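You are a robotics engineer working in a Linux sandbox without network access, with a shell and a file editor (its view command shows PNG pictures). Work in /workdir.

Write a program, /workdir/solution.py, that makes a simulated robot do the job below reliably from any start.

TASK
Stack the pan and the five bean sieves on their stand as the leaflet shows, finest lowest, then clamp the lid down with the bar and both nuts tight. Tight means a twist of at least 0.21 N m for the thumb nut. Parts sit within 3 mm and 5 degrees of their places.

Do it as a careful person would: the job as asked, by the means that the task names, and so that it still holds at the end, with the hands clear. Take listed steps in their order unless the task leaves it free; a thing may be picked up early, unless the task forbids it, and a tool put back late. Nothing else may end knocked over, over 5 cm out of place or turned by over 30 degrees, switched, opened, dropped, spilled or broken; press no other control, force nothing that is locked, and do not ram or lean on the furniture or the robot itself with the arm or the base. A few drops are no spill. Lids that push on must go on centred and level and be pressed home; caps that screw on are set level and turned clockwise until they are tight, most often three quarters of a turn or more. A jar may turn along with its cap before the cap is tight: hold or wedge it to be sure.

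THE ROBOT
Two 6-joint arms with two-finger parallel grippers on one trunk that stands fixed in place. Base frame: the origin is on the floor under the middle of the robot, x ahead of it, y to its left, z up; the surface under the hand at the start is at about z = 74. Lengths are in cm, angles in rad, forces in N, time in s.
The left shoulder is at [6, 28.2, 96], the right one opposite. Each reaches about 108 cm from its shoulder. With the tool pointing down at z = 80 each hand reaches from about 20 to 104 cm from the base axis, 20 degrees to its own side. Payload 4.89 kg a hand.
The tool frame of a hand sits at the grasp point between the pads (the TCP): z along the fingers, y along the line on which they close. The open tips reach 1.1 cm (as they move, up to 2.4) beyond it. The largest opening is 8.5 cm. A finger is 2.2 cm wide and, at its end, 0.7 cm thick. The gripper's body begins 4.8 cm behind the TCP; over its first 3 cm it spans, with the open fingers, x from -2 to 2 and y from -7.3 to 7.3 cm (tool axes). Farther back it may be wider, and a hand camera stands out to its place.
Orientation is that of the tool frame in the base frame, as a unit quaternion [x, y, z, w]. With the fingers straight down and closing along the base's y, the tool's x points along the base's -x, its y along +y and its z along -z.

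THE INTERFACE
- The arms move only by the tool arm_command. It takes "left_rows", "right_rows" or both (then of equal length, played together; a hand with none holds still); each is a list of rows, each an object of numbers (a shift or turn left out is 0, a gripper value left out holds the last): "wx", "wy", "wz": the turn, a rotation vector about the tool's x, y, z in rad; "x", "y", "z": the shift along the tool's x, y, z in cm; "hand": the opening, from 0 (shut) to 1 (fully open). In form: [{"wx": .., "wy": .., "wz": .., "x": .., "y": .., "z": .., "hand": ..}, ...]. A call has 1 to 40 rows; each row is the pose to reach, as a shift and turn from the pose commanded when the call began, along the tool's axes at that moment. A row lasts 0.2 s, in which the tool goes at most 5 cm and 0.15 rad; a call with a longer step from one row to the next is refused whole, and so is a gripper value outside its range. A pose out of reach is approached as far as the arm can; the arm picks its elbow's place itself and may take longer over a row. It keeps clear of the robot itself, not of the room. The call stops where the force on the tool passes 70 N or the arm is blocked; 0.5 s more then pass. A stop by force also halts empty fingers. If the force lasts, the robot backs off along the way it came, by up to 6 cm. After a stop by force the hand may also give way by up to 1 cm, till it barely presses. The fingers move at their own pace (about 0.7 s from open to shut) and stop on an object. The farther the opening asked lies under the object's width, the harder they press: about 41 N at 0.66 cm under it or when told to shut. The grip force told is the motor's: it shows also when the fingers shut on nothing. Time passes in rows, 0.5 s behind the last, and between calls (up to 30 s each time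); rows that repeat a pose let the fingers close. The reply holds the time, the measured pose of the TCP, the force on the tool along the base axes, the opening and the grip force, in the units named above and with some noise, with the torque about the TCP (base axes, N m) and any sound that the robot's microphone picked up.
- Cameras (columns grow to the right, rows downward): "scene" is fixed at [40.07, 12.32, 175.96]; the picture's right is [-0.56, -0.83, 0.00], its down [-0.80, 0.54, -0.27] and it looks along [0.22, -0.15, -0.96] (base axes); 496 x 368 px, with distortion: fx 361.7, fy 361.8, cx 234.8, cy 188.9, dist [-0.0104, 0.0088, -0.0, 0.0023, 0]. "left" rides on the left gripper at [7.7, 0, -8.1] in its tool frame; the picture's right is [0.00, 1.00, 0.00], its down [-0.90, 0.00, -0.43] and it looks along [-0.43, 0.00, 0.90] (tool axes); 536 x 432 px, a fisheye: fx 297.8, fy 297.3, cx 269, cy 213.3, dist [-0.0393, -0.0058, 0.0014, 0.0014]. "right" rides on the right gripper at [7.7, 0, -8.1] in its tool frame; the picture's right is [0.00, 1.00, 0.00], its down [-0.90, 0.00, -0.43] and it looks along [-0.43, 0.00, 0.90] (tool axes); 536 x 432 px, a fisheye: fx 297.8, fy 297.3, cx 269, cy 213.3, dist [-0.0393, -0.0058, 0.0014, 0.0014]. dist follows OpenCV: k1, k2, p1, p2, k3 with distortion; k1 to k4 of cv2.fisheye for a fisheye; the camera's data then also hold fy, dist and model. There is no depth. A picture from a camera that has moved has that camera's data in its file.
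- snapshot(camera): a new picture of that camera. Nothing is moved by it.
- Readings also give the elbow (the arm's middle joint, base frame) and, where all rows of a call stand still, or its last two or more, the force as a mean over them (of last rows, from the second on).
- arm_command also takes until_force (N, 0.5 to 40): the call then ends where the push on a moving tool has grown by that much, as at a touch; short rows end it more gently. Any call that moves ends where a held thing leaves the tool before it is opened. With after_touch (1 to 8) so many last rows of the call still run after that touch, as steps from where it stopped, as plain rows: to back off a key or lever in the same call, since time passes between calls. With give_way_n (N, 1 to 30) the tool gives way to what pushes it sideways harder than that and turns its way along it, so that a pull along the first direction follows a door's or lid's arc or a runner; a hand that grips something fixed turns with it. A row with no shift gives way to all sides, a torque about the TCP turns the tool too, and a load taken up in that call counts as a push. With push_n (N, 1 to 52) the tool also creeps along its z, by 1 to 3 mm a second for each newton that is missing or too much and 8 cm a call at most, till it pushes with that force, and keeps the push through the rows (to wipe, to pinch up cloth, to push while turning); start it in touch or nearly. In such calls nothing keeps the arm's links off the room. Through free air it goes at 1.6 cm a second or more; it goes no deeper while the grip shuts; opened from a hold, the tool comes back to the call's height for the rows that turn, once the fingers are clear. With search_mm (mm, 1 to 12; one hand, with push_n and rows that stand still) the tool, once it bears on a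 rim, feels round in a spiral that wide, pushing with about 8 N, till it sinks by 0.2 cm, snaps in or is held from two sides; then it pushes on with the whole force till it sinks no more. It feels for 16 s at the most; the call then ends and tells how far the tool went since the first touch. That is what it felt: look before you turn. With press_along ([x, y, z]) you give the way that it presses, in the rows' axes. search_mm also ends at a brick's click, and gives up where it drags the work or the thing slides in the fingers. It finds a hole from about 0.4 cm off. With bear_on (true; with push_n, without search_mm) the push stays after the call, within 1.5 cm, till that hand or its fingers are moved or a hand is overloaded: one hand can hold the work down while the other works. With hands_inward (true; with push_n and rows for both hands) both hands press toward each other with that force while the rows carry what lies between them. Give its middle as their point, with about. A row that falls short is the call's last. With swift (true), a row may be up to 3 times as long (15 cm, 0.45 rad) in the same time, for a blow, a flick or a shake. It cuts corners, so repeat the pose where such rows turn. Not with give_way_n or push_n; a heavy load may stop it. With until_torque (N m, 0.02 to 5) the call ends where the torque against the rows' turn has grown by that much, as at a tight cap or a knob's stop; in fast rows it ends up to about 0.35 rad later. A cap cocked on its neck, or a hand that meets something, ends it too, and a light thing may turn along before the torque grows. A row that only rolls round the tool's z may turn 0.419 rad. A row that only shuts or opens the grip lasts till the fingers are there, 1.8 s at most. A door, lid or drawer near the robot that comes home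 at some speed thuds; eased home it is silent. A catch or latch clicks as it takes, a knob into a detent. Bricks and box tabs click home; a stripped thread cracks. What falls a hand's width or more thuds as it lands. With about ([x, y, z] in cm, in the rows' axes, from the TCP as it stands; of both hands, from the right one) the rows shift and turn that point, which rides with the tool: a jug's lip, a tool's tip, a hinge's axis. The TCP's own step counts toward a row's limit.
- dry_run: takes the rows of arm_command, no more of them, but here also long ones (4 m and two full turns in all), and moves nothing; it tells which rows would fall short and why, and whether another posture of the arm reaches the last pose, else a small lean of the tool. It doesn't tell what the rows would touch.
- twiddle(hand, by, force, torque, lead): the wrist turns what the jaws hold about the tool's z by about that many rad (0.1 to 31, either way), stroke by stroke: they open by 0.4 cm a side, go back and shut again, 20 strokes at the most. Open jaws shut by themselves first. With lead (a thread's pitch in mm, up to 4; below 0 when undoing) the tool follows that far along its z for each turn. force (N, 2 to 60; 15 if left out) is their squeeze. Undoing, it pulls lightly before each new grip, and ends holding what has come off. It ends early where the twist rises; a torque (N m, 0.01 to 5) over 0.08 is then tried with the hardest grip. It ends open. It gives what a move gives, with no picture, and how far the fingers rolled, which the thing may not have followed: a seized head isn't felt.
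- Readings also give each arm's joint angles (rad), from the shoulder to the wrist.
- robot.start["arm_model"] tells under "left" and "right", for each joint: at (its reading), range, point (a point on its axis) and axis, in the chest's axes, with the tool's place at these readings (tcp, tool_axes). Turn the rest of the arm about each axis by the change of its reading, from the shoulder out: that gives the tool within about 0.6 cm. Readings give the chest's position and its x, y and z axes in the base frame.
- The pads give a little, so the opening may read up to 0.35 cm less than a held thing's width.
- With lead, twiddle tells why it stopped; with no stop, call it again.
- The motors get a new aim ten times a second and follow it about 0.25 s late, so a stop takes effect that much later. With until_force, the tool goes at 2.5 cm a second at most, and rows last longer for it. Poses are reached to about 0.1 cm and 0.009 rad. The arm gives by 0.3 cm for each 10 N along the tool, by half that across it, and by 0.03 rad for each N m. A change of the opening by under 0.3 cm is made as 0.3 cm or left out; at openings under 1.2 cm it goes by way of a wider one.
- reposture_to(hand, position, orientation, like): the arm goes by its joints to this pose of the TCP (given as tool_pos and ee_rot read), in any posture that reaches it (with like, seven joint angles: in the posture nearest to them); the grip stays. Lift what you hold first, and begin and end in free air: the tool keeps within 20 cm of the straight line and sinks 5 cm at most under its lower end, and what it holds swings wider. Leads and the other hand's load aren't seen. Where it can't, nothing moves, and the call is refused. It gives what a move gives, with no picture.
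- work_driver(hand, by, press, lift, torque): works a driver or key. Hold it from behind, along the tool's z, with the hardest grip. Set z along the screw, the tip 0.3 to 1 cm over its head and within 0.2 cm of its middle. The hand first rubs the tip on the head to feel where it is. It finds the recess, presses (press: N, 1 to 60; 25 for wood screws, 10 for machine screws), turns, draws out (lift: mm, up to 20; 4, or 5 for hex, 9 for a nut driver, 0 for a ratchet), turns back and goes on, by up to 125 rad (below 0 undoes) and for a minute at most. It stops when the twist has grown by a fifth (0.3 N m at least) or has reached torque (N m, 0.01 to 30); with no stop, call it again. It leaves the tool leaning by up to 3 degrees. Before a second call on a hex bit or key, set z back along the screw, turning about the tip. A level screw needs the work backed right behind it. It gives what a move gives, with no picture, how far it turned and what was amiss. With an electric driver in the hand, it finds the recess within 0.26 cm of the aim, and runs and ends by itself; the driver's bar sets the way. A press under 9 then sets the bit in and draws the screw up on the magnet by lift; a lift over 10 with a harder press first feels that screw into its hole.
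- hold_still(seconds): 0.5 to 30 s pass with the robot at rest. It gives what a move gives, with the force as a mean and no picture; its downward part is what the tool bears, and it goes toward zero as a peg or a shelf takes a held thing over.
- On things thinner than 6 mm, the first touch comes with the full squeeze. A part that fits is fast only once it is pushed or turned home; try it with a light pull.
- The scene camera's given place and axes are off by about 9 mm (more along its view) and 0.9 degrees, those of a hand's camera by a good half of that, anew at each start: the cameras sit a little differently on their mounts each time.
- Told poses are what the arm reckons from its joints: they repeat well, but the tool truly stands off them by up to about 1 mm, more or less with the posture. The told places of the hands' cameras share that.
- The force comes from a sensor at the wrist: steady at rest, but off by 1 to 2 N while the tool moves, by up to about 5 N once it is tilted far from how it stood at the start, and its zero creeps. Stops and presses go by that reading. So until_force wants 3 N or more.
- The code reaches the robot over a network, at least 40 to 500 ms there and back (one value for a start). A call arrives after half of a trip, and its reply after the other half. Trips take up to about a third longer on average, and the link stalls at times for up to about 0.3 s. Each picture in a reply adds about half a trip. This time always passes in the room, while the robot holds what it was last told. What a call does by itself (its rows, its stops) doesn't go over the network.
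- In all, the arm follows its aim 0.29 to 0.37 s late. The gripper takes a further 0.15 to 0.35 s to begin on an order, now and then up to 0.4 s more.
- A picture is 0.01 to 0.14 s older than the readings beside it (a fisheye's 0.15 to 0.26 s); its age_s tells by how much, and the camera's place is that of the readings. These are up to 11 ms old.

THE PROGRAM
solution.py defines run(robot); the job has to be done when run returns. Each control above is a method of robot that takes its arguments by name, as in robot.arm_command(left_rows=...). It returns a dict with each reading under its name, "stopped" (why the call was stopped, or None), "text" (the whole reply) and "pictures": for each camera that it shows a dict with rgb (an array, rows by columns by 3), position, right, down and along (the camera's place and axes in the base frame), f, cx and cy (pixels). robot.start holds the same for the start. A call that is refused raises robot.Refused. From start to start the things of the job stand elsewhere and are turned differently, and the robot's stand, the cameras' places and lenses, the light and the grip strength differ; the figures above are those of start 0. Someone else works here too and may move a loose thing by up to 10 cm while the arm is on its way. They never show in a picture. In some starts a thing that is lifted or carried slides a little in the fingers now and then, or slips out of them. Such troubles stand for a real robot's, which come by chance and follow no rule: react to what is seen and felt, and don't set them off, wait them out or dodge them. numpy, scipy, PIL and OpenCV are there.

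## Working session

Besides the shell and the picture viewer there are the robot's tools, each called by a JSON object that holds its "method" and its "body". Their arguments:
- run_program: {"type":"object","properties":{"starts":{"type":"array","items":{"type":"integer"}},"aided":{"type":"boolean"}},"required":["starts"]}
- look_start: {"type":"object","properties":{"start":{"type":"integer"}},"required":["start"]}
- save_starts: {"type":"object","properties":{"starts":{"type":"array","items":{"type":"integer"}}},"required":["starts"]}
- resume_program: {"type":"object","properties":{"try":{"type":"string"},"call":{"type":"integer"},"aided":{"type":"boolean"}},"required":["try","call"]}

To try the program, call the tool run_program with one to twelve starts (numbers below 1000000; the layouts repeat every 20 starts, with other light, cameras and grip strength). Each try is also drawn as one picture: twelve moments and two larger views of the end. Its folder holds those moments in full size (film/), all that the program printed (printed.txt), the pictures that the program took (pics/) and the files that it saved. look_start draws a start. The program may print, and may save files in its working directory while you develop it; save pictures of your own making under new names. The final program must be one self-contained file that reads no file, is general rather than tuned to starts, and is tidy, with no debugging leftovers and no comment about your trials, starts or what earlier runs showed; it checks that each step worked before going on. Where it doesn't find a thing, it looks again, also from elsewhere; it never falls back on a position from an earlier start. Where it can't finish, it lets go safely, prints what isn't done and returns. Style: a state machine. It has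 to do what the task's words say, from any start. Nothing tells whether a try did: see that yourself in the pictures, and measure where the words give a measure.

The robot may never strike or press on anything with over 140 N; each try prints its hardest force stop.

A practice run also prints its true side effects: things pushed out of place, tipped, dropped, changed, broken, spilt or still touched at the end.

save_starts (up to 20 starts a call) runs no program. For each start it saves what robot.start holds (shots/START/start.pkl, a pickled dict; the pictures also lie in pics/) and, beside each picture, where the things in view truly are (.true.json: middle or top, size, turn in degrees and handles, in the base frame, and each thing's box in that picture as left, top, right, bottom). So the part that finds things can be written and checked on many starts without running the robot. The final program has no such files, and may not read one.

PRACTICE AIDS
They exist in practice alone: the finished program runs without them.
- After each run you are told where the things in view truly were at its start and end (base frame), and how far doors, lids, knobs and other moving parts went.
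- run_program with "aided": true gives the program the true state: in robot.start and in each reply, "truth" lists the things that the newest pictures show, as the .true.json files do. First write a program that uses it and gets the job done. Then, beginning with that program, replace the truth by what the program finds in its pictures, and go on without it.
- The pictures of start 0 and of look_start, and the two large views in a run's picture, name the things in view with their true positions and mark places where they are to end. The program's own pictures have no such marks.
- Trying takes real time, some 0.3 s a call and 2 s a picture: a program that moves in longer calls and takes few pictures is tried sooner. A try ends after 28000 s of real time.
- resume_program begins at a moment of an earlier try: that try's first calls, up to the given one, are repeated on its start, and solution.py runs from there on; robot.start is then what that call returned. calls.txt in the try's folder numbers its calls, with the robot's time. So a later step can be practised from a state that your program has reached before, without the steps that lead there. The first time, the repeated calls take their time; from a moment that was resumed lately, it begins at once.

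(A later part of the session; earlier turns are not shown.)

{"method": "run_program", "body": {"starts": [1012,1014,1001,1005,1008,1017,1019,1002], "aided": true}}

```text
start 1012: the program ran to its end; ended at 1057 s after 576 calls; force stops 0; side effects: sv was dropped, not set down; sv was dropped, not set down; sv bar was dropped, not set down; sv nut1 was dropped, not set down; sv lid was dropped, not set down; sv nut0 was dropped, not set down; picture: runs/019_start1012/film.png
truly, at the start (base frame, cm): sieve stand middle [46.3, -21.4, 85.1], turned 169.0 degrees; silver catch pan middle [72.7, -29.1, 75.8], turned 89.0 degrees; blue sieve middle [56.2, 20.4, 75.8], turned -2.0 degrees; green sieve middle [53.3, -43.4, 75.8], turned 34.0 degrees; yellow sieve middle [76.6, 19.7, 75.8], turned 77.0 degrees; orange sieve middle [68.4, 3.0, 75.8], turned -100.0 degrees; red sieve middle [51.8, 6.3, 75.8], turned -70.0 degrees; sieve lid middle [69.0, -14.5, 75.7], turned -35.0 degrees; black clamp bar middle [38.9, 7.8, 74.6], turned -83.0 degrees; thumb nut middle [63.7, -30.1, 74.8], turned -6.0 degrees; thumb nut middle [54.6, -8.4, 74.8], turned 34.0 degrees; cork stopper middle [55.5, 30.0, 75.1], turned 90.0 degrees; cork stopper middle [62.3, 30.0, 75.1], turned 90.0 degrees; cork stopper middle [69.1, 30.0, 75.1], turned 90.0 degrees; cork stopper middle [55.5, 36.8, 75.1], turned 90.0 degrees; cork stopper middle [62.3, 36.8, 75.1], turned 90.0 degrees
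truly, at the end (base frame, cm): sieve stand middle [46.3, -21.4, 85.1], turned 169.0 degrees; silver catch pan middle [46.2, -21.4, 77.8], turned 89.0 degrees; blue sieve middle [46.2, -21.4, 80.6], turned -44.0 degrees; green sieve middle [46.2, -21.4, 83.4], turned 56.0 degrees; yellow sieve middle [46.2, -21.4, 86.2], turned 34.0 degrees; orange sieve middle [46.2, -21.5, 89.0], turned -125.0 degrees; red sieve middle [46.2, -21.4, 91.8], turned -93.0 degrees; sieve lid middle [46.3, -21.4, 94.5], turned -40.0 degrees; black clamp bar middle [46.2, -21.4, 94.6], turned 169.0 degrees; thumb nut middle [53.7, -22.9, 96.7], turned 65.0 degrees; thumb nut middle [38.8, -19.9, 96.7], turned -175.0 degrees; cork stopper middle [55.5, 36.8, 75.1], turned 90.0 degrees; cork stopper middle [55.5, 30.0, 75.1], turned 90.0 degrees; cork stopper middle [62.3, 36.8, 75.1], turned 90.0 degrees; oak display block middle [59.5, 60.2, 75.6], turned -90.0 degrees; cork stopper middle [62.3, 30.0, 75.1], turned 90.0 degrees
locate second nut right t 993.2 call 541
        toppled 1.00 (63.26 -11.45 74.00 t 0.0 0.0 y 0.0) 1.00 83 50 46 53 56 51 39 49 38 40 38 38 38 35 38 38 38 38
        toppled 0.71 (87.36 -25.73 74.00 t 0.0 0.0 y 0.0) 1.00 21 15 15 14 14 12 4 0 4 17 17 12 0 0 14 17 16 15
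      find second nut 0.66 (63.26 -11.45 74.00 t 0.0 0.0 y 0.0)
== approach second nut right t 997.0 call 544
        toppled 1.00 (63.55 -11.48 74.00 t 0.0 0.0 y 0.0) 1.00 95 39 33 24 29 23 29 35 21 27 25 31 19 30 33 23 29 32
        toppled 0.50 (73.90 -23.74 74.00 t 0.0 0.0 y 0.2) 0.49 5 14 22 6 14 0 0 0 0 0 0 0 12 0 0 8 7 8
      find second nut 0.91 (63.55 -11.48 74.00 t 0.0 0.0 y 0.0)
      grasp left (63.55 -11.48 76.80 t 0.0 0.0 y 150.0) cost 9.5 moved 0.29 gap 4.30 lift False
== take second nut left t 1007.1 call 548
      grip 2.89 [-0.1   0.65  0.04] (63.58 -11.49 76.80 t 0.2 -0.3 y 150.0)
== lift second nut left t 1014.6 call 551
      in hand second nut (-0.02 0.15 2.80 t -0.3 -0.2 y 150.0) 1.00 | loose (-0.03 0.14 2.79 t 0.7 0.3 y 150.0) 0.98 
== _sight second nut left t 1017.8 call 554
      in hand second nut (-0.03 0.17 2.80 t -0.3 -0.2 y 150.0) 0.97 | loose (-0.06 0.16 2.82 t 0.8 0.3 y 150.0) 0.95 
      stand (46.49 -21.43 74.00 t 0.0 0.0 y 169.3) None
      mark rod (53.94 -22.81 96.30 t 0.0 0.0 y 168.7) 0.9032258064516129 off [0.19 0.01 0.  ]
== lower second nut left t 1022.5 call 557
      in hand second nut (-0.04 0.14 2.80 t -0.3 -0.2 y 150.0) 0.95 | loose (-0.20 0.13 2.94 t 2.1 0.4 y 150.0) 0.95 
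   [562 t=1029.6 stopped in row 7 (left hand): the force on the tool changed by as much as was asked; the c]
      touched True short 0.41 [-0.02  0.06] [-0.3  0.3  0.5]
      in hand second nut (0.00 0.16 2.80 t -0.3 -0.2 y 150.0) 0.94 | loose (0.00 0.15 2.78 t 0.3 0.3 y 150.0) 0.94 
      in hand second nut (-0.02 0.15 2.80 t -0.3 -0.2 y 150.0) 0.95 | loose (-0.10 0.13 2.86 t 1.3 0.4 y 150.0) 0.95 
   [569 t=1037.7 stopped in row 7 (left hand): the force on the tool changed by as much as was asked; the c]
      touched True short 0.05 [ 0.06 -0.08] [0.  0.8 0.1]
== mount_nut second nut left t 1037.7 call 569
      pushed 2.6 [ 53.65 -22.87  98.7 ] [-4.   3.4  4.4] 0.03
      pull 0.0 [-3.37  2.14 -4.91] 2.89
== start_thread second nut left t 1046.0 call 572
== _run_down second nut left t 1046.0 call 572
== finish second nut left t 1049.7 call 574
Not done: the first nut is not tight; the second nut is not tight.
robot time 1057.3 calls 576 real 1679 wall 02:36:56 cpu 91.8

start 1014: the program ran to its end; ended at 1069 s after 531 calls; force stops 0; side effects: sv was dropped, not set down; sv pan was dropped, not set down; sv bar was dropped, not set down; sv lid was dropped, not set down; sv nut1 was dropped, not set down; sv was dropped, not set down; picture: runs/019_start1014/film.png
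truly, at the start (base frame, cm): sieve stand middle [59.7, -13.9, 85.1], turned -91.0 degrees; silver catch pan middle [63.2, -44.6, 75.8], turned 121.0 degrees; blue sieve middle [43.3, 7.6, 75.8], turned 109.0 degrees; green sieve middle [38.2, -36.4, 75.8], turned 177.0 degrees; yellow sieve middle [67.9, 18.5, 75.8], turned -115.0 degrees; orange sieve middle [72.4, 3.7, 75.8], turned -98.0 degrees; red sieve middle [37.3, -11.8, 75.8], turned -174.0 degrees; sieve lid middle [73.5, -14.5, 75.7], turned 90.0 degrees; black clamp bar middle [49.5, -12.8, 74.6], turned -90.0 degrees; thumb nut middle [52.8, -31.3, 74.8], turned -42.0 degrees; thumb nut middle [58.7, 1.5, 74.8], turned -22.0 degrees; cork stopper middle [62.3, 30.0, 75.1], turned 90.0 degrees; cork stopper middle [69.1, 30.0, 75.1], turned 90.0 degrees; cork stopper middle [55.5, 30.0, 75.1], turned 90.0 degrees; cork stopper middle [62.3, 36.8, 75.1], turned 90.0 degrees; cork stopper middle [69.1, 36.8, 75.1], turned 90.0 degrees
truly, at the end (base frame, cm): sieve stand middle [59.7, -13.9, 85.1], turned -91.0 degrees; silver catch pan middle [59.7, -13.8, 77.8], turned -153.0 degrees; blue sieve middle [59.8, -13.8, 80.6], turned 94.0 degrees; green sieve middle [59.8, -13.8, 83.4], turned -137.0 degrees; yellow sieve middle [59.7, -13.7, 86.2], turned -87.0 degrees; orange sieve middle [59.7, -13.7, 89.0], turned -115.0 degrees; red sieve middle [59.7, -13.7, 91.8], turned 171.0 degrees; sieve lid middle [73.4, -14.9, 75.7], turned 99.0 degrees; black clamp bar middle [59.8, -13.9, 94.2], turned -91.0 degrees; thumb nut middle [52.6, -31.5, 74.8], turned -42.0 degrees; thumb nut middle [59.8, -6.3, 95.6], turned 82.0 degrees; cork stopper middle [55.5, 36.8, 75.1], turned 90.0 degrees; cork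 stopper middle [55.5, 30.0, 75.1], turned 90.0 degrees; cork stopper middle [62.3, 36.8, 75.1], turned 90.0 degrees; oak display block middle [59.5, 60.2, 75.6], turned -90.0 degrees; cork stopper middle [62.3, 30.0, 75.1], turned 90.0 degrees
0 74.00 t 0.0 0.0 y 0.0) 1.00 72 81 35 26 38 42 54 52 42 38 38 30 36 43 41 41 36 44
        toppled 0.61 (69.03 -7.88 74.00 t 0.0 0.0 y 0.0) 0.84 9 0 1 0 0 0 0 2 0 0 0 0 0 3 2 0 0 0
      find first nut 0.80 (64.08 0.80 75.60 t 0.0 0.0 y 180.0)
      grasp left (64.08 0.80 72.80 t -0.0 0.0 y 75.0) cost 7.9 moved 0.27 gap 0.00 lift False
        toppled 0.59 (63.93 1.00 74.00 t 0.0 0.0 y 0.0) 1.00 64 49 18 33 35 29 31 27 25 27 6 24 25 28 26 35 36 26
        toppled 0.35 (67.53 -8.71 74.00 t 0.0 0.0 y 0.0) 0.75 11 2 1 2 0 0 2 0 0 4 2 6 8 4 1 3 10 4
      find first nut 0.66 (63.93 1.00 74.00 t 0.0 0.0 y 0.0)
      grasp left (63.93 2.51 73.19 t 0.0 -48.2 y -90.0) cost 7.0 moved 0.25 gap 0.00 turn_over (71.84 3.97 77.04 t 23.8 -13.7 y 150.0)
        toppled 0.97 (64.02 1.01 74.00 t 0.0 0.0 y 0.0) 1.00 78 77 35 35 38 46 50 46 40 38 42 28 35 48 39 42 39 44
        toppled 0.64 (67.32 -9.48 74.00 t 0.0 0.0 y 2.6) 0.51 5 11 11 0 2 0 0 0 4 5 4 2 8 4 2 2 2 3
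      find first nut 0.77 (64.02 1.01 74.00 t 0.0 0.0 y 0.0)
      grasp left (64.02 1.01 76.80 t 0.0 0.0 y 105.0) cost 7.9 moved 0.09 gap 1.72 lift False
== take first nut left t 1025.8 call 510
      grip 2.95 [ 0.4  -0.05  0.62] (64.01 1.06 76.79 t 0.0 -0.2 y 105.2)
== lift first nut left t 1032.9 call 513
      in hand first nut (0.08 -0.05 2.79 t -0.2 -0.0 y 105.2) 0.48 | loose (-0.38 -0.04 3.28 t 1.1 0.2 y 105.2) 0.79 LOOSE
== _sight first nut left t 1036.1 call 516
      in hand first nut (-0.30 -0.07 3.28 t 1.1 0.2 y 105.2) 0.76 | loose (-0.31 -0.07 3.28 t 1.2 0.3 y 105.2) 0.76 
      stand (59.72 -13.99 74.00 t 0.0 0.0 y 89.2) 0.928
      mark rod (59.81 -6.33 96.30 t 0.0 0.0 y 89.2) 0.9354838709677419 off [-0.02  0.06  0.  ]
== lower first nut left t 1040.4 call 519
      in hand first nut (-0.38 -0.04 3.28 t 1.1 0.2 y 105.2) 0.75 | loose (-0.50 -0.04 3.38 t 3.0 0.4 y 105.2) 0.77 
   [524 t=1048.1 stopped in row 9 (left hand): the force on the tool changed by as much as was asked; the c]
      touched True short -0.12 [ 0.03 -0.04] [0.8 0.  1.4]
== mount_nut first nut left t 1048.1 call 524
      pushed 2.332 [60.   -6.39 97.6 ] [-5.7  3.1  2.5] 0.0
      pull 0.3300000000000125 [-4.88  3.34 -2.67] 2.95
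== start_thread first nut left t 1055.5 call 527
first nut: it is not on its rod
== give_up first nut left t 1062.2 call 529
== finish first nut left t 1064.2 call 530
Not done: the first nut is not in place; the second nut is not in place.
robot time 1069.2 calls 531 real 1569 wall 02:34:30 cpu 122.1

start 1001: the program ran to its end; ended at 888 s after 496 calls; force stops 0; side effects: sv nut0 was dropped, not set down; sv lid was dropped, not set down; sv bar was dropped, not set down; sv was dropped, not set down; sv was dropped, not set down; sv pan was dropped, not set down; picture: runs/019_start1001/film.png
truly, at the start (base frame, cm): sieve stand middle [68.4, -10.4, 85.1], turned -91.0 degrees; silver catch pan middle [52.2, -31.2, 75.8], turned -18.0 degrees; blue sieve middle [60.8, 19.4, 75.8], turned -103.0 degrees; green sieve middle [70.6, -33.2, 75.8], turned -25.0 degrees; yellow sieve middle [80.0, 18.8, 75.8], turned 168.0 degrees; orange sieve middle [82.2, 1.4, 75.8], turned -91.0 degrees; red sieve middle [54.8, 5.0, 75.8], turned -88.0 degrees; sieve lid middle [82.3, -13.9, 75.7], turned 90.0 degrees; black clamp bar middle [58.0, -12.0, 74.6], turned -90.0 degrees; thumb nut middle [46.2, -13.4, 74.8], turned 32.0 degrees; thumb nut middle [86.2, -31.8, 74.8], turned 175.0 degrees; cork stopper middle [65.5, 30.0, 75.1], turned 90.0 degrees; cork stopper middle [72.3, 30.0, 75.1], turned 90.0 degrees; cork stopper middle [65.5, 36.8, 75.1], turned 90.0 degrees; cork stopper middle [72.3, 36.8, 75.1], turned 90.0 degrees; cork stopper middle [79.1, 30.0, 75.1], turned 90.0 degrees
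truly, at the end (base frame, cm): sieve stand middle [68.4, -10.4, 85.1], turned -91.0 degrees; silver catch pan middle [68.5, -10.4, 77.8], turned 21.0 degrees; blue sieve middle [68.5, -10.4, 80.6], turned -119.0 degrees; green sieve middle [68.6, -10.4, 83.4], turned 4.0 degrees; yellow sieve middle [68.5, -10.4, 86.2], turned -50.0 degrees; orange sieve middle [68.5, -10.4, 89.0], turned -62.0 degrees; red sieve middle [68.4, -10.4, 91.8], turned -107.0 degrees; sieve lid middle [82.5, -14.1, 75.7], turned 87.0 degrees; black clamp bar middle [68.5, -10.3, 94.2], turned -91.0 degrees; thumb nut middle [68.6, -2.8, 96.7], turned 56.0 degrees; thumb nut middle [68.2, -18.0, 96.7], turned 46.0 degrees; cork stopper middle [65.5, 36.8, 75.1], turned 90.0 degrees; cork stopper middle [65.5, 30.0, 75.1], turned 90.0 degrees
econd nut right t 813.5 call 460
      grip 2.96 [-0.78  2.15 -0.43] (51.21 -24.34 77.12 t -14.8 -22.9 y 56.4)
== turn_over second nut right t 820.2 call 463
   [467 t=832.0 stopped in row 12 (right hand): the force on the tool changed by as much as was asked; the]
      laid (49.81 -26.91 76.25 t 24.3 41.9 y 60.2) (49.81 -26.90 76.43 t 24.1 41.8 y 60.0) 2.96 [ 1.2 -0.9  1. ]
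== locate second nut right t 835.4 call 469
        toppled 1.00 (50.74 -25.62 74.00 t 0.0 0.0 y 0.0) 1.00 91 41 30 33 30 46 27 44 50 48 58 58 52 21 35 45 32 32
        toppled 0.94 (94.01 -25.07 74.00 t 0.0 0.0 y 0.0) 1.00 29 16 12 12 14 13 0 2 4 4 4 2 2 2 4 23 12 15
      find second nut 0.88 (50.74 -25.62 74.00 t 0.0 0.0 y 0.0)
== approach second nut right t 843.5 call 473
        toppled 1.00 (50.73 -25.60 74.00 t 0.0 0.0 y 0.0) 1.00 92 36 26 25 33 22 24 23 40 27 23 25 38 29 32 23 25 28
        toppled 0.37 (60.93 -22.12 74.00 t 0.0 0.0 y 0.0) 0.79 0 0 0 0 0 0 0 0 0 0 0 0 0 0 0 0 0 0
      find second nut 0.89 (50.73 -25.60 74.00 t 0.0 0.0 y 0.0)
      grasp right (50.73 -25.60 76.80 t 0.0 0.0 y 180.0) cost 4.9 moved 0.02 gap 9.56 lift False
== take second nut right t 848.8 call 476
      grip 2.92 [0.65 0.48 0.56] (50.75 -25.59 76.77 t -0.1 0.1 y -179.7)
== lift second nut right t 856.1 call 479
      in hand second nut (0.00 0.06 2.77 t 0.1 0.1 y -179.7) 0.98 | loose (-0.00 0.08 2.76 t 0.8 -0.7 y -179.7) 0.98 
== _sight second nut right t 859.1 call 482
      in hand second nut (-0.04 0.06 2.77 t 0.1 0.1 y -179.7) 0.86 | loose (-0.08 0.07 2.78 t 1.3 -0.4 y -179.7) 0.89 
      stand (68.59 -10.31 74.00 t 0.0 0.0 y 88.9) 0.8661417322834646
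      mark rod (68.30 -17.92 96.30 t 0.0 0.0 y 88.9) 0.8387096774193549 off [-0.14 -0.02  0.  ]
== lower second nut right t 864.1 call 485
      in hand second nut (-0.01 0.05 2.77 t 0.1 0.1 y -179.7) 0.88 | loose (0.00 0.06 2.74 t 0.7 -0.6 y -179.7) 0.88 
   [490 t=870.9 stopped in row 7 (right hand): the force on the tool changed by as much as was asked; the ]
      touched True short 0.03 [ 0.11 -0.02] [3.8 2.2 1.2]
== mount_nut second nut right t 870.9 call 490
      pushed 2.6 [ 68.09 -18.04  98.64] [-6.9 -2.   5.3] 0.04
      pull 0.010000000000005116 [-3.97 -1.43 -6.63] 2.92
== start_thread second nut right t 878.6 call 493
== _run_down second nut right t 878.6 call 493
== finish second nut right t 882.2 call 495
Not done: the first nut is not tight; the second nut is not tight.
robot time 887.5 calls 496 real 1377 wall 02:31:20 cpu 75.1

start 1005: the program ran to its end; ended at 972 s after 553 calls; force stops 0; side effects: sv was dropped, not set down; sv bar was dropped, not set down; sv nut1 was dropped, not set down; sv was dropped, not set down; sv pan was dropped, not set down; sv nut0 was dropped, not set down; picture: runs/019_start1005/film.png
truly, at the start (base frame, cm): sieve stand middle [69.5, -10.0, 85.1], turned -90.0 degrees; silver catch pan middle [79.4, -28.7, 75.8], turned 99.0 degrees; blue sieve middle [68.4, 18.5, 75.8], turned 90.0 degrees; green sieve middle [72.9, -46.4, 75.8], turned -156.0 degrees; yellow sieve middle [85.4, 20.6, 75.8], turned -10.0 degrees; orange sieve middle [83.5, 1.5, 75.8], turned -90.0 degrees; red sieve middle [61.0, 6.0, 75.8], turned -90.0 degrees; sieve lid middle [83.5, -14.5, 75.7], turned 90.0 degrees; black clamp bar middle [51.2, -8.6, 74.6], turned -147.0 degrees; thumb nut middle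 [54.8, -32.8, 74.8], turned -100.0 degrees; thumb nut middle [62.3, -27.5, 74.8], turned -24.0 degrees; cork stopper middle [65.5, 30.0, 75.1], turned 90.0 degrees; cork stopper middle [65.5, 36.8, 75.1], turned 90.0 degrees; cork stopper middle [72.3, 30.0, 75.1], turned 90.0 degrees; cork stopper middle [72.3, 36.8, 75.1], turned 90.0 degrees; cork stopper middle [79.1, 30.0, 75.1], turned 90.0 degrees
truly, at the end (base frame, cm): sieve stand middle [69.5, -10.0, 85.1], turned -90.0 degrees; silver catch pan middle [69.5, -10.0, 77.8], turned 154.0 degrees; blue sieve middle [69.5, -10.0, 80.6], turned 159.0 degrees; green sieve middle [69.5, -10.0, 83.4], turned -81.0 degrees; yellow sieve middle [69.4, -10.0, 86.2], turned -41.0 degrees; orange sieve middle [69.4, -10.0, 89.0], turned -85.0 degrees; red sieve middle [69.4, -9.9, 91.8], turned -106.0 degrees; sieve lid middle [69.5, -10.0, 94.5], turned 87.0 degrees; black clamp bar middle [69.6, -10.0, 94.6], turned -90.0 degrees; thumb nut middle [77.8, -10.6, 74.8], turned -108.0 degrees; thumb nut middle [69.5, -2.4, 96.7], turned -163.0 degrees; cork stopper middle [65.5, 36.8, 75.1], turned 90.0 degrees; cork stopper middle [65.5, 30.0, 75.1], turned 90.0 degrees
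.40 None
        toppled 0.77 (77.78 -10.47 74.00 t 0.0 0.0 y 0.0) 0.87 88 51 43 42 57 49 50 31 41 37 38 56 58 56 52 33 36 31
        toppled 0.62 (96.99 -23.47 74.00 t 0.0 0.0 y 0.0) 1.00 21 14 14 15 14 17 13 0 15 10 10 13 12 17 0 11 17 16
      find second nut 0.81 (77.78 -10.47 74.00 t 0.0 0.0 y 0.0)
== approach second nut right t 931.8 call 529
second nut: no hand can get at it
== recover second nut right t 931.8 call 529
== locate second nut right t 936.5 call 531
        toppled 0.55 (69.78 37.34 74.00 t 0.0 0.0 y 164.4) 0.93 10 11 0 25 10 12 10 12 8 28 21 0 0 0 0 0 0 0
        toppled 0.40 (74.93 31.36 74.00 t 0.0 0.0 y 16.6) 1.00 8 0 9 22 7 9 9 8 8 20 0 0 0 0 0 0 0 0
      find second nut 0.40 None
        toppled 0.77 (97.47 -26.28 74.00 t 0.0 0.0 y 0.0) 1.00 25 15 15 15 19 16 0 0 13 10 13 8 13 0 19 15 15 16
        toppled 0.68 (74.17 -20.43 74.00 t 0.0 0.0 y -44.5) 0.51 0 0 0 0 0 0 0 0 0 0 0 0 0 0 0 4 8 0
      find second nut 0.40 None
        toppled 0.77 (77.77 -10.53 74.00 t 0.0 0.0 y 0.0) 0.87 91 52 47 47 55 56 41 34 45 33 40 56 50 46 47 40 36 39
        toppled 0.60 (96.97 -23.66 74.00 t 0.0 0.0 y 0.0) 1.00 20 14 9 16 14 15 14 2 13 15 12 19 0 0 2 17 17 12
      find second nut 0.83 (77.77 -10.53 74.00 t 0.0 0.0 y 0.0)
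== approach second nut right t 948.8 call 540
second nut: no hand can get at it
== recover second nut right t 948.8 call 540
== locate second nut right t 953.5 call 542
        toppled 0.58 (74.24 -23.41 74.00 t 0.0 0.0 y -131.4) 0.61 0 0 0 0 0 0 0 0 0 0 0 0 2 0 2 0 0 0
        toppled 0.52 (68.02 37.62 74.00 t 0.0 0.0 y 15.7) 0.71 11 8 0 24 13 11 0 9 7 22 0 0 0 0 0 0 20 17
      find second nut 0.40 None
        toppled 0.78 (97.44 -26.21 74.00 t 0.0 0.0 y 0.0) 1.00 24 7 8 15 14 12 0 0 10 10 13 8 4 0 16 18 15 16
        toppled 0.67 (75.08 -21.09 74.00 t 0.0 0.0 y -110.4) 0.53 0 0 0 0 0 0 0 0 0 0 0 0 0 4 0 0 0 0
      find second nut 0.40 None
        toppled 0.80 (77.76 -10.51 74.00 t 0.0 0.0 y 0.0) 0.87 88 49 47 42 45 45 46 37 38 35 42 55 61 58 53 34 31 34
        toppled 0.60 (96.99 -23.42 74.00 t 0.0 0.0 y 0.0) 1.00 20 7 16 15 14 14 14 2 8 10 13 13 0 0 0 11 13 18
      find second nut 0.81 (77.76 -10.51 74.00 t 0.0 0.0 y 0.0)
== approach second nut right t 965.8 call 551
second nut: no hand can get at it
== give_up second nut right t 965.8 call 551
== finish second nut right t 969.5 call 552
Not done: the second nut is not in place; the first nut is not tight.
robot time 972.0 calls 553 real 1501 wall 02:33:22 cpu 110.2

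start 1008: the program ran to its end; ended at 804 s after 470 calls; force stops 0; side effects: sv lid was dropped, not set down; sv bar was dropped, not set down; sv pan was dropped, not set down; sv was dropped, not set down; sv was dropped, not set down; sv nut0 was dropped, not set down; picture: runs/019_start1008/film.png
truly, at the start (base frame, cm): sieve stand middle [64.8, -20.5, 85.1], turned -90.0 degrees; silver catch pan middle [76.8, -40.8, 75.8], turned 90.0 degrees; blue sieve middle [64.3, 4.3, 75.8], turned -88.0 degrees; green sieve middle [72.3, -57.4, 75.8], turned 140.0 degrees; yellow sieve middle [80.3, 10.1, 75.8], turned 164.0 degrees; orange sieve middle [78.5, -8.5, 75.8], turned -90.0 degrees; red sieve middle [44.6, -5.1, 75.8], turned 116.0 degrees; sieve lid middle [78.5, -24.5, 75.7], turned 90.0 degrees; black clamp bar middle [45.1, -27.0, 74.6], turned -22.0 degrees; thumb nut middle [46.2, -42.3, 74.8], turned -127.0 degrees; thumb nut middle [65.0, -41.2, 74.8], turned -88.0 degrees; cork stopper middle [60.5, 20.0, 75.1], turned 90.0 degrees; cork stopper middle [67.3, 20.0, 75.1], turned 90.0 degrees; cork stopper middle [60.5, 26.8, 75.1], turned 90.0 degrees; cork stopper middle [67.3, 26.8, 75.1], turned 90.0 degrees; cork stopper middle [74.1, 20.0, 75.1], turned 90.0 degrees
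truly, at the end (base frame, cm): sieve stand middle [64.8, -20.5, 85.1], turned -90.0 degrees; silver catch pan middle [64.8, -20.4, 77.8], turned 123.0 degrees; blue sieve middle [64.9, -20.4, 80.6], turned -74.0 degrees; green sieve middle [64.8, -20.4, 83.4], turned -67.0 degrees; yellow sieve middle [64.9, -20.4, 86.2], turned 133.0 degrees; orange sieve middle [64.9, -20.4, 89.0], turned -62.0 degrees; red sieve middle [64.8, -20.4, 91.8], turned 102.0 degrees; sieve lid middle [78.8, -25.5, 75.7], turned 86.0 degrees; black clamp bar middle [64.8, -20.5, 94.2], turned -90.0 degrees; thumb nut middle [64.8, -28.1, 96.7], turned 165.0 degrees; thumb nut middle [64.9, -12.9, 96.7], turned -16.0 degrees; oak display block middle [64.5, 50.2, 75.6], turned -90.0 degrees; cork stopper middle [60.5, 26.8, 75.1], turned 90.0 degrees
nut right t 748.3 call 437
        toppled 1.00 (42.27 -48.31 74.00 t 0.0 0.0 y 0.0) 1.00 92 61 33 40 44 44 40 44 44 38 40 53 58 59 62 59 54 48
        toppled 0.89 (93.45 -35.44 74.00 t 0.0 0.0 y 0.0) 1.00 36 20 31 28 24 26 6 10 19 17 21 15 15 10 15 25 31 32
      find second nut 0.74 (42.27 -48.31 74.00 t 0.0 0.0 y 0.0)
== approach second nut right t 751.5 call 440
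        toppled 1.00 (42.39 -48.32 74.00 t 0.0 0.0 y 0.0) 1.00 92 36 32 28 19 12 23 29 31 33 27 25 23 12 30 26 39 40
        toppled 0.30 (41.97 -48.67 74.00 t 0.0 0.0 y 26.1) 1.00 12 12 6 33 14 23 25 21 13 23 12 13 25 17 9 10 23 10
      find second nut 0.89 (42.39 -48.32 74.00 t 0.0 0.0 y 0.0)
      grasp right (42.39 -48.32 76.80 t 0.0 0.0 y 150.0) cost 5.5 moved 0.12 gap 17.81 lift False
== take second nut right t 757.2 call 443
      grip 2.96 [ 0.4   0.17 -0.18] (42.35 -48.34 76.85 t -0.2 -0.2 y 150.1)
== lift second nut right t 764.6 call 446
      in hand second nut (-0.12 0.03 2.85 t 0.1 -0.3 y 150.1) 1.00 | loose (-0.17 0.01 2.88 t 1.2 0.3 y 150.1) 1.00 
== _sight second nut right t 767.5 call 449
      in hand second nut (-0.06 0.08 2.85 t 0.1 -0.2 y 150.1) 0.99 | loose (-0.13 0.06 2.89 t 1.4 0.3 y 150.1) 0.99 
      stand (64.76 -20.44 74.00 t 0.0 0.0 y 89.8) 0.9025974025974026
      mark rod (64.68 -28.06 96.30 t 0.0 0.0 y 89.8) 1.0 off [-0.06 -0.02  0.  ]
== lower second nut right t 773.1 call 452
      in hand second nut (-0.11 0.08 2.85 t 0.1 -0.2 y 150.1) 0.93 | loose (-0.16 0.08 2.87 t 1.7 -0.0 y 150.1) 0.97 
   [457 t=779.8 stopped in row 6 (right hand): the force on the tool changed by as much as was asked; the ]
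      touched True short 0.24 [0.1  0.02] [ 2.  -0.2 -0.6]
      in hand second nut (-0.18 0.07 2.85 t 0.1 -0.2 y 150.1) 0.95 | loose (-0.19 0.08 2.83 t 1.2 -0.5 y 150.1) 0.97 
      in hand second nut (-0.13 0.06 2.85 t 0.1 -0.2 y 150.1) 0.92 | loose (-0.32 0.07 3.00 t 2.3 -0.4 y 150.1) 0.94 
   [464 t=787.5 stopped in row 7 (right hand): the force on the tool changed by as much as was asked; the ]
      touched True short 0.05 [ 0.14 -0.02] [ 4.  -0.9  0.6]
== mount_nut second nut right t 787.5 call 464
      pushed 2.6 [ 64.97 -28.03  98.76] [6.9 1.5 2.2] 0.0
      pull 0.0 [ 7.99  2.29 -8.04] 2.89
== start_thread second nut right t 795.3 call 467
== _run_down second nut right t 795.3 call 467
== finish second nut right t 798.8 call 469
Not done: the first nut is not tight; the second nut is not tight.
robot time 804.1 calls 470 real 1302 wall 02:30:42 cpu 63.7

start 1017: the program ran to its end; ended at 778 s after 381 calls; force stops 0; side effects: none; picture: runs/019_start1017/film.png
truly, at the start (base frame, cm): sieve stand middle [59.0, -11.6, 85.1], turned -90.0 degrees; silver catch pan middle [81.2, -40.6, 75.8], turned 86.0 degrees; blue sieve middle [57.3, 19.5, 75.8], turned -87.0 degrees; green sieve middle [59.3, -35.5, 75.8], turned 93.0 degrees; yellow sieve middle [71.0, 15.2, 75.8], turned -92.0 degrees; orange sieve middle [72.7, -0.3, 75.8], turned -88.0 degrees; red sieve middle [33.4, 3.2, 75.8], turned -18.0 degrees; sieve lid middle [72.9, -13.3, 75.7], turned 88.0 degrees; black clamp bar middle [47.0, -20.2, 74.6], turned -96.0 degrees; thumb nut middle [53.8, 2.4, 74.8], turned -170.0 degrees; thumb nut middle [39.0, -12.4, 74.8], turned 43.0 degrees; cork stopper middle [62.3, 30.0, 75.1], turned 90.0 degrees; cork stopper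 middle [55.5, 30.0, 75.1], turned 90.0 degrees; cork stopper middle [69.1, 30.0, 75.1], turned 90.0 degrees; cork stopper middle [62.3, 36.8, 75.1], turned 90.0 degrees; cork stopper middle [55.5, 36.8, 75.1], turned 90.0 degrees
truly, at the end (base frame, cm): sieve stand middle [59.0, -11.6, 85.1], turned -90.0 degrees; silver catch pan middle [59.1, -11.6, 77.8], turned 111.0 degrees; blue sieve middle [59.0, -11.6, 80.6], turned -55.0 degrees; green sieve middle [59.0, -11.6, 83.4], turned 122.0 degrees; yellow sieve middle [60.2, 2.6, 76.9], turned 26.0 degrees; orange sieve middle [72.9, -0.5, 75.8], turned -89.0 degrees; red sieve middle [33.4, 3.2, 75.8], turned -18.0 degrees; sieve lid middle [72.9, -13.3, 75.7], turned 88.0 degrees; black clamp bar middle [47.0, -20.2, 74.6], turned -96.0 degrees; thumb nut middle [53.0, 2.4, 74.8], turned -168.0 degrees; thumb nut middle [39.0, -12.4, 74.8], turned 43.0 degrees; cork stopper middle [55.5, 36.8, 75.1], turned 90.0 degrees; cork stopper middle [55.5, 30.0, 75.1], turned 90.0 degrees; cork stopper middle [62.3, 36.8, 75.1], turned 90.0 degrees; oak display block middle [59.5, 60.2, 75.6], turned -90.0 degrees; cork stopper middle [62.3, 30.0, 75.1], turned 90.0 degrees
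ellow left t 701.6 call 346
        propped 1.05 (61.03 2.76 74.53 t -17.2 -6.4 y -0.2) 0.95 0.85
        propped 0.27 (38.32 -8.15 77.51 t -32.6 -0.5 y -0.0) 0.30 0.26
      find yellow 0.81 (61.03 2.76 74.53 t -17.2 -6.4 y -0.2)
== approach yellow left t 705.1 call 349
        propped 1.02 (59.97 2.97 77.82 t 1.1 21.5 y -0.4) 0.92 0.42
        propped 0.48 (63.23 -1.10 79.01 t 22.5 -23.4 y 5.3) 0.26 0.36
      find yellow 0.40 None
        propped 1.03 (61.02 2.78 74.51 t -17.3 -6.5 y -0.2) 0.95 0.87
        propped 0.26 (37.31 -8.20 78.25 t -23.3 -23.8 y -5.8) 0.27 0.36
      find yellow 0.83 (61.02 2.78 74.51 t -17.3 -6.5 y -0.2)
        propped 1.00 (59.98 2.98 77.81 t 1.3 21.4 y -0.5) 0.92 0.41
        propped 0.46 (63.24 -1.07 79.01 t 22.7 -23.2 y 5.4) 0.26 0.36
      find yellow 0.40 None
        propped 1.06 (61.00 2.76 74.53 t -16.9 -6.4 y -0.2) 0.95 0.87
        propped 0.26 (37.09 -6.59 79.20 t -0.0 -33.3 y -0.0) 0.35 0.18
      find yellow 0.83 (61.00 2.76 74.53 t -16.9 -6.4 y -0.2)
        propped 1.01 (60.07 2.10 74.76 t 6.9 8.6 y -0.4) 0.99 0.39
        propped 0.46 (63.24 -1.09 79.01 t 22.8 -23.0 y 5.4) 0.26 0.32
      find yellow 0.40 None
        propped 1.04 (61.01 2.77 74.53 t -17.0 -6.1 y -0.2) 0.95 0.86
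        propped 0.26 (38.28 -8.13 77.27 t -32.5 -0.5 y -0.0) 0.30 0.26
      find yellow 0.82 (61.01 2.77 74.53 t -17.0 -6.1 y -0.2)
        propped 0.94 (60.79 2.44 75.03 t -10.3 0.1 y 0.0) 0.91 0.42
        propped 0.35 (64.75 -5.80 76.88 t 8.2 -8.3 y 0.6) 0.12 0.41
      find yellow 0.40 None
        propped 1.05 (61.01 2.78 74.51 t -17.0 -6.4 y -0.2) 0.95 0.85
        propped 0.26 (37.29 -8.21 78.27 t -23.5 -23.8 y -5.8) 0.29 0.31
      find yellow 0.81 (61.01 2.78 74.51 t -17.0 -6.4 y -0.2)
        propped 1.01 (60.08 2.09 74.74 t 7.0 9.0 y -0.4) 0.99 0.38
        propped 0.46 (65.38 -2.89 77.43 t 0.5 -32.2 y 0.3) 0.27 0.35
      find yellow 0.40 None
        propped 1.04 (61.00 2.76 74.50 t -16.7 -6.3 y -0.2) 0.95 0.86
        propped 0.27 (35.95 -7.74 76.87 t -11.3 -0.0 y -0.0) 0.23 0.20
      find yellow 0.82 (61.00 2.76 74.50 t -16.7 -6.3 y -0.2)
yellow: it does not stay where it is seen
== give_up yellow left t 769.9 call 379
== finish yellow left t 773.9 call 380
Not done: the yellow is not in place; the orange is not in place; the red is not in place; the lid is not in place; the bar is not in place; the first nut is not in place; the second nut is not in place.
robot time 777.5 calls 381 real 1097 wall 02:26:40 cpu 133.4

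start 1019: the program ran to its end; ended at 816 s after 449 calls; force stops 0; side effects: sv pan was dropped, not set down; sv was dropped, not set down; sv bar was dropped, not set down; sv was dropped, not set down; sv lid was dropped, not set down; picture: runs/019_start1019/film.png
truly, at the start (base frame, cm): sieve stand middle [64.5, -5.0, 85.1], turned -90.0 degrees; silver catch pan middle [72.5, -26.3, 75.8], turned 83.0 degrees; blue sieve middle [50.8, 25.4, 75.8], turned -87.0 degrees; green sieve middle [56.9, -43.9, 75.8], turned 109.0 degrees; yellow sieve middle [72.2, 24.4, 75.8], turned -75.0 degrees; orange sieve middle [78.4, 5.9, 75.8], turned -90.0 degrees; red sieve middle [48.3, 10.9, 75.8], turned -77.0 degrees; sieve lid middle [78.5, -9.5, 75.7], turned 90.0 degrees; black clamp bar middle [47.2, -5.6, 74.6], turned 44.0 degrees; thumb nut middle [52.8, -19.4, 74.8], turned -43.0 degrees; thumb nut middle [44.5, -17.5, 74.8], turned 80.0 degrees; cork stopper middle [60.5, 35.0, 75.1], turned 90.0 degrees; cork stopper middle [60.5, 41.8, 75.1], turned 90.0 degrees; cork stopper middle [67.3, 35.0, 75.1], turned 90.0 degrees; cork stopper middle [67.3, 41.8, 75.1], turned 90.0 degrees; cork stopper middle [74.1, 35.0, 75.1], turned 90.0 degrees
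truly, at the end (base frame, cm): sieve stand middle [64.5, -5.0, 85.1], turned -90.0 degrees; silver catch pan middle [64.5, -5.1, 77.8], turned 149.0 degrees; blue sieve middle [64.6, -5.1, 80.6], turned -102.0 degrees; green sieve middle [64.6, -5.1, 83.4], turned 154.0 degrees; yellow sieve middle [64.6, -5.1, 86.2], turned -105.0 degrees; orange sieve middle [64.6, -5.0, 89.0], turned -121.0 degrees; red sieve middle [64.5, -5.1, 91.8], turned -92.0 degrees; sieve lid middle [78.4, -9.4, 75.7], turned 87.0 degrees; black clamp bar middle [64.6, -5.0, 94.2], turned 90.0 degrees; thumb nut middle [73.2, -26.4, 75.5], turned 90.0 degrees; thumb nut middle [44.5, -17.5, 74.8], turned 80.0 degrees; cork stopper middle [60.5, 41.8, 75.1], turned 90.0 degrees; cork stopper middle [60.5, 35.0, 75.1], turned 90.0 degrees; cork stopper middle [67.3, 41.8, 75.1], turned 90.0 degrees; cork stopper middle [67.3, 35.0, 75.1], turned 90.0 degrees
ind first nut 0.56 (72.45 -26.60 75.46 t 55.3 14.8 y 15.0)
== approach first nut right t 770.5 call 432
        toppled 0.55 (73.31 -26.38 74.00 t 0.0 0.0 y 179.2) 1.00 26 22 38 27 17 21 19 25 22 28 58 29 20 25 34 14 17 23
        toppled 0.36 (81.23 -20.10 74.00 t 0.0 0.0 y 0.0) 0.63 0 0 0 0 0 0 0 0 0 0 0 0 0 0 0 0 0 0
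      find first nut 0.43 (74.31 -26.39 75.46 t -57.3 0.8 y 179.2)
      grasp right (72.09 -26.36 76.78 t 39.1 -0.6 y -0.8) cost 12.7 moved 2.54 gap 5.25 turn_over (71.60 -26.30 77.04 t 27.5 -0.0 y 180.0)
        toppled 0.92 (73.44 -26.42 74.00 t 0.0 0.0 y -0.2) 1.00 67 26 76 49 26 24 13 33 33 42 65 40 31 29 13 26 31 41
        toppled 0.61 (84.90 -16.91 74.00 t 0.0 0.0 y 0.0) 1.00 26 22 17 14 18 11 18 0 7 10 8 11 9 8 5 13 12 12
      find first nut 0.61 (72.44 -26.41 75.46 t 57.3 -0.2 y -0.2)
      grasp right (74.30 -26.42 77.04 t -27.5 0.1 y -0.2) cost 7.3 moved 1.85 gap 7.91 turn_over (45.08 5.61 76.43 t 0.0 48.2 y 90.0)
        toppled 0.57 (73.34 -26.36 74.00 t 0.0 0.0 y 179.5) 1.00 29 30 38 31 17 16 31 24 16 35 57 29 24 17 21 19 25 33
        toppled 0.51 (82.64 -22.47 74.00 t 0.0 0.0 y 0.0) 0.64 0 0 0 0 0 0 0 0 0 0 0 0 0 0 0 0 0 0
      find first nut 0.43 (74.34 -26.37 75.46 t -57.3 0.5 y 179.5)
      grasp right (72.11 -26.35 76.78 t 39.1 -0.3 y -0.5) cost 12.6 moved 2.55 gap 5.26 turn_over (71.60 -26.30 77.04 t 27.5 -0.0 y 180.0)
        toppled 0.94 (73.45 -26.42 74.00 t 0.0 0.0 y -0.5) 1.00 63 32 76 32 35 25 11 23 35 50 67 50 33 25 17 31 28 39
        toppled 0.59 (84.91 -16.89 74.00 t 0.0 0.0 y 0.0) 1.00 28 22 17 16 19 11 14 0 8 10 8 11 8 9 5 11 14 14
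      find first nut 0.61 (72.45 -26.41 75.46 t 57.3 -0.5 y -0.5)
      grasp right (74.32 -26.43 77.04 t -27.5 0.3 y -0.5) cost 7.3 moved 1.84 gap 7.94 turn_over (45.08 5.61 76.43 t 0.0 48.2 y 90.0)
        toppled 0.56 (73.35 -26.37 74.00 t 0.0 0.0 y 179.4) 1.00 41 36 44 40 17 11 28 22 22 35 57 32 25 33 32 23 15 31
        toppled 0.50 (82.37 -22.80 74.00 t 0.0 0.0 y 0.0) 0.70 0 0 0 0 0 0 0 0 0 0 0 0 0 0 0 0 0 0
      find first nut 0.43 (74.35 -26.38 75.46 t -57.3 0.6 y 179.4)
      grasp right (72.12 -26.35 76.78 t 39.1 -0.4 y -0.6) cost 12.6 moved 2.56 gap 5.26 turn_over (71.60 -26.30 77.04 t 27.5 -0.0 y 180.0)
first nut: it does not stay where it is seen
== give_up first nut right t 809.9 call 447
== finish first nut right t 812.1 call 448
Not done: the first nut is not in place; the second nut is not in place.
robot time 816.0 calls 449 real 1238 wall 02:29:40 cpu 124.1

start 1002: the program ran to its end; ended at 799 s after 477 calls; force stops 0; side effects: sv was dropped, not set down; sv bar was dropped, not set down; sv was dropped, not set down; sv nut1 was dropped, not set down; sv lid was dropped, not set down; sv nut0 was dropped, not set down; picture: runs/019_start1002/film.png
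truly, at the start (base frame, cm): sieve stand middle [62.3, -2.8, 85.1], turned -90.0 degrees; silver catch pan middle [74.5, -22.9, 75.8], turned -91.0 degrees; blue sieve middle [63.4, 20.8, 75.8], turned -84.0 degrees; green sieve middle [79.3, -41.1, 75.8], turned -41.0 degrees; yellow sieve middle [79.7, 23.8, 75.8], turned -84.0 degrees; orange sieve middle [77.7, 10.2, 75.8], turned -95.0 degrees; red sieve middle [39.5, 10.5, 75.8], turned -35.0 degrees; sieve lid middle [77.4, -6.6, 75.7], turned 100.0 degrees; black clamp bar middle [43.3, -17.0, 74.6], turned -117.0 degrees; thumb nut middle [59.1, -22.0, 74.8], turned -109.0 degrees; thumb nut middle [52.2, -29.5, 74.8], turned -76.0 degrees; cork stopper middle [60.5, 35.0, 75.1], turned 90.0 degrees; cork stopper middle [67.3, 35.0, 75.1], turned 90.0 degrees; cork stopper middle [74.1, 35.0, 75.1], turned 90.0 degrees; cork stopper middle [60.5, 41.8, 75.1], turned 90.0 degrees; cork stopper middle [67.3, 41.8, 75.1], turned 90.0 degrees
truly, at the end (base frame, cm): sieve stand middle [62.3, -2.8, 85.1], turned -90.0 degrees; silver catch pan middle [62.2, -2.8, 77.8], turned -31.0 degrees; blue sieve middle [62.2, -2.8, 80.6], turned -94.0 degrees; green sieve middle [62.2, -2.8, 83.4], turned -8.0 degrees; yellow sieve middle [62.2, -2.8, 86.2], turned -113.0 degrees; orange sieve middle [62.2, -2.8, 89.0], turned -141.0 degrees; red sieve middle [62.2, -2.8, 91.8], turned -36.0 degrees; sieve lid middle [62.3, -2.8, 94.5], turned 94.0 degrees; black clamp bar middle [62.4, -2.8, 94.6], turned -90.0 degrees; thumb nut middle [62.3, 4.8, 96.7], turned 104.0 degrees; thumb nut middle [62.2, -10.4, 96.7], turned 142.0 degrees; cork stopper middle [60.5, 41.8, 75.1], turned 90.0 degrees; cork stopper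 middle [60.5, 35.0, 75.1], turned 90.0 degrees; cork stopper middle [67.3, 41.8, 75.1], turned 90.0 degrees; cork stopper middle [67.3, 35.0, 75.1], turned 90.0 degrees
 0.02 2.88 t 0.1 0.1 y -164.6) 0.94 | loose (-0.07 0.01 2.76 t 1.2 1.0 y -164.6) 1.00 
== _sight second nut right t 740.7 call 444
DROP second nut from (52.25 -29.43 74.00 t 0.0 0.0 y 0.0) row 10 at [ 56.1 -22.1 103.5] stand (62.24 -2.67 74.00 t 0.0 0.0 y 89.8)
TRUTH [([62.3, 4.8, 96.7], 0), ([54.3, -25.8, 74.8], 0)]
second nut: dropped
== recover second nut right t 750.5 call 449
== locate second nut right t 752.8 call 451
        toppled 1.00 (54.24 -25.80 74.00 t 0.0 0.0 y 0.0) 1.00 100 73 45 34 38 38 52 54 48 44 50 35 29 30 46 57 49 48
        toppled 0.90 (92.96 -20.77 74.00 t 0.0 0.0 y 0.0) 1.00 30 11 28 26 23 23 2 12 10 10 12 15 12 8 14 24 24 22
      find second nut 0.80 (54.24 -25.80 74.00 t 0.0 0.0 y 0.0)
== approach second nut right t 756.6 call 454
        toppled 1.00 (54.33 -25.73 74.00 t 0.0 0.0 y 0.0) 1.00 93 38 37 38 29 24 25 21 19 35 31 31 35 35 27 27 46 29
        toppled 0.60 (58.20 -14.89 74.00 t 0.0 0.0 y 0.0) 0.87 11 8 9 5 0 1 0 0 4 0 2 0 0 0 0 0 0 7
      find second nut 0.90 (54.33 -25.73 74.00 t 0.0 0.0 y 0.0)
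      grasp right (54.33 -25.73 76.80 t 0.0 0.0 y -165.0) cost 4.9 moved 0.11 gap 7.93 lift False
== take second nut right t 761.7 call 457
      grip 2.97 [-0.18 -0.87  0.33] (54.35 -25.75 76.86 t 0.1 -0.1 y -164.9)
== lift second nut right t 768.8 call 460
      in hand second nut (-0.03 0.04 2.86 t -0.1 -0.1 y -164.9) 0.99 | loose (0.01 0.03 2.78 t 0.8 0.1 y -164.9) 0.99 
== _sight second nut right t 771.8 call 463
      in hand second nut (-0.05 0.03 2.86 t -0.1 -0.1 y -164.9) 0.97 | loose (-0.03 0.02 2.80 t 0.9 0.6 y -164.9) 1.00 
      stand (62.22 -2.67 74.00 t 0.0 0.0 y 89.9) 0.9699248120300752
      mark rod (62.22 -10.25 96.30 t 0.0 0.0 y 89.9) 0.8709677419354839 off [0.03 0.02 0.  ]
== lower second nut right t 776.7 call 466
      in hand second nut (-0.07 0.01 2.85 t -0.1 -0.1 y -164.9) 0.94 | loose (-0.04 -0.01 2.78 t 1.2 0.6 y -164.9) 0.97 
   [471 t=783.8 stopped in row 9 (right hand): the force on the tool changed by as much as was asked; the ]
      touched True short 0.07 [0.1  0.06] [2.9 0.1 0.5]
== mount_nut second nut right t 783.8 call 471
      pushed 2.6 [ 62.14 -10.38  98.75] [-2.9 -6.6  5.3] 0.01
      pull 0.0 [-0.58 -6.04 -5.21] 2.97
== start_thread second nut right t 791.4 call 474
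== _run_down second nut right t 791.4 call 474
== finish second nut right t 794.9 call 476
Not done: the first nut is not tight; the second nut is not tight.
robot time 799.1 calls 477 real 1252 wall 02:29:49 cpu 64.5
```

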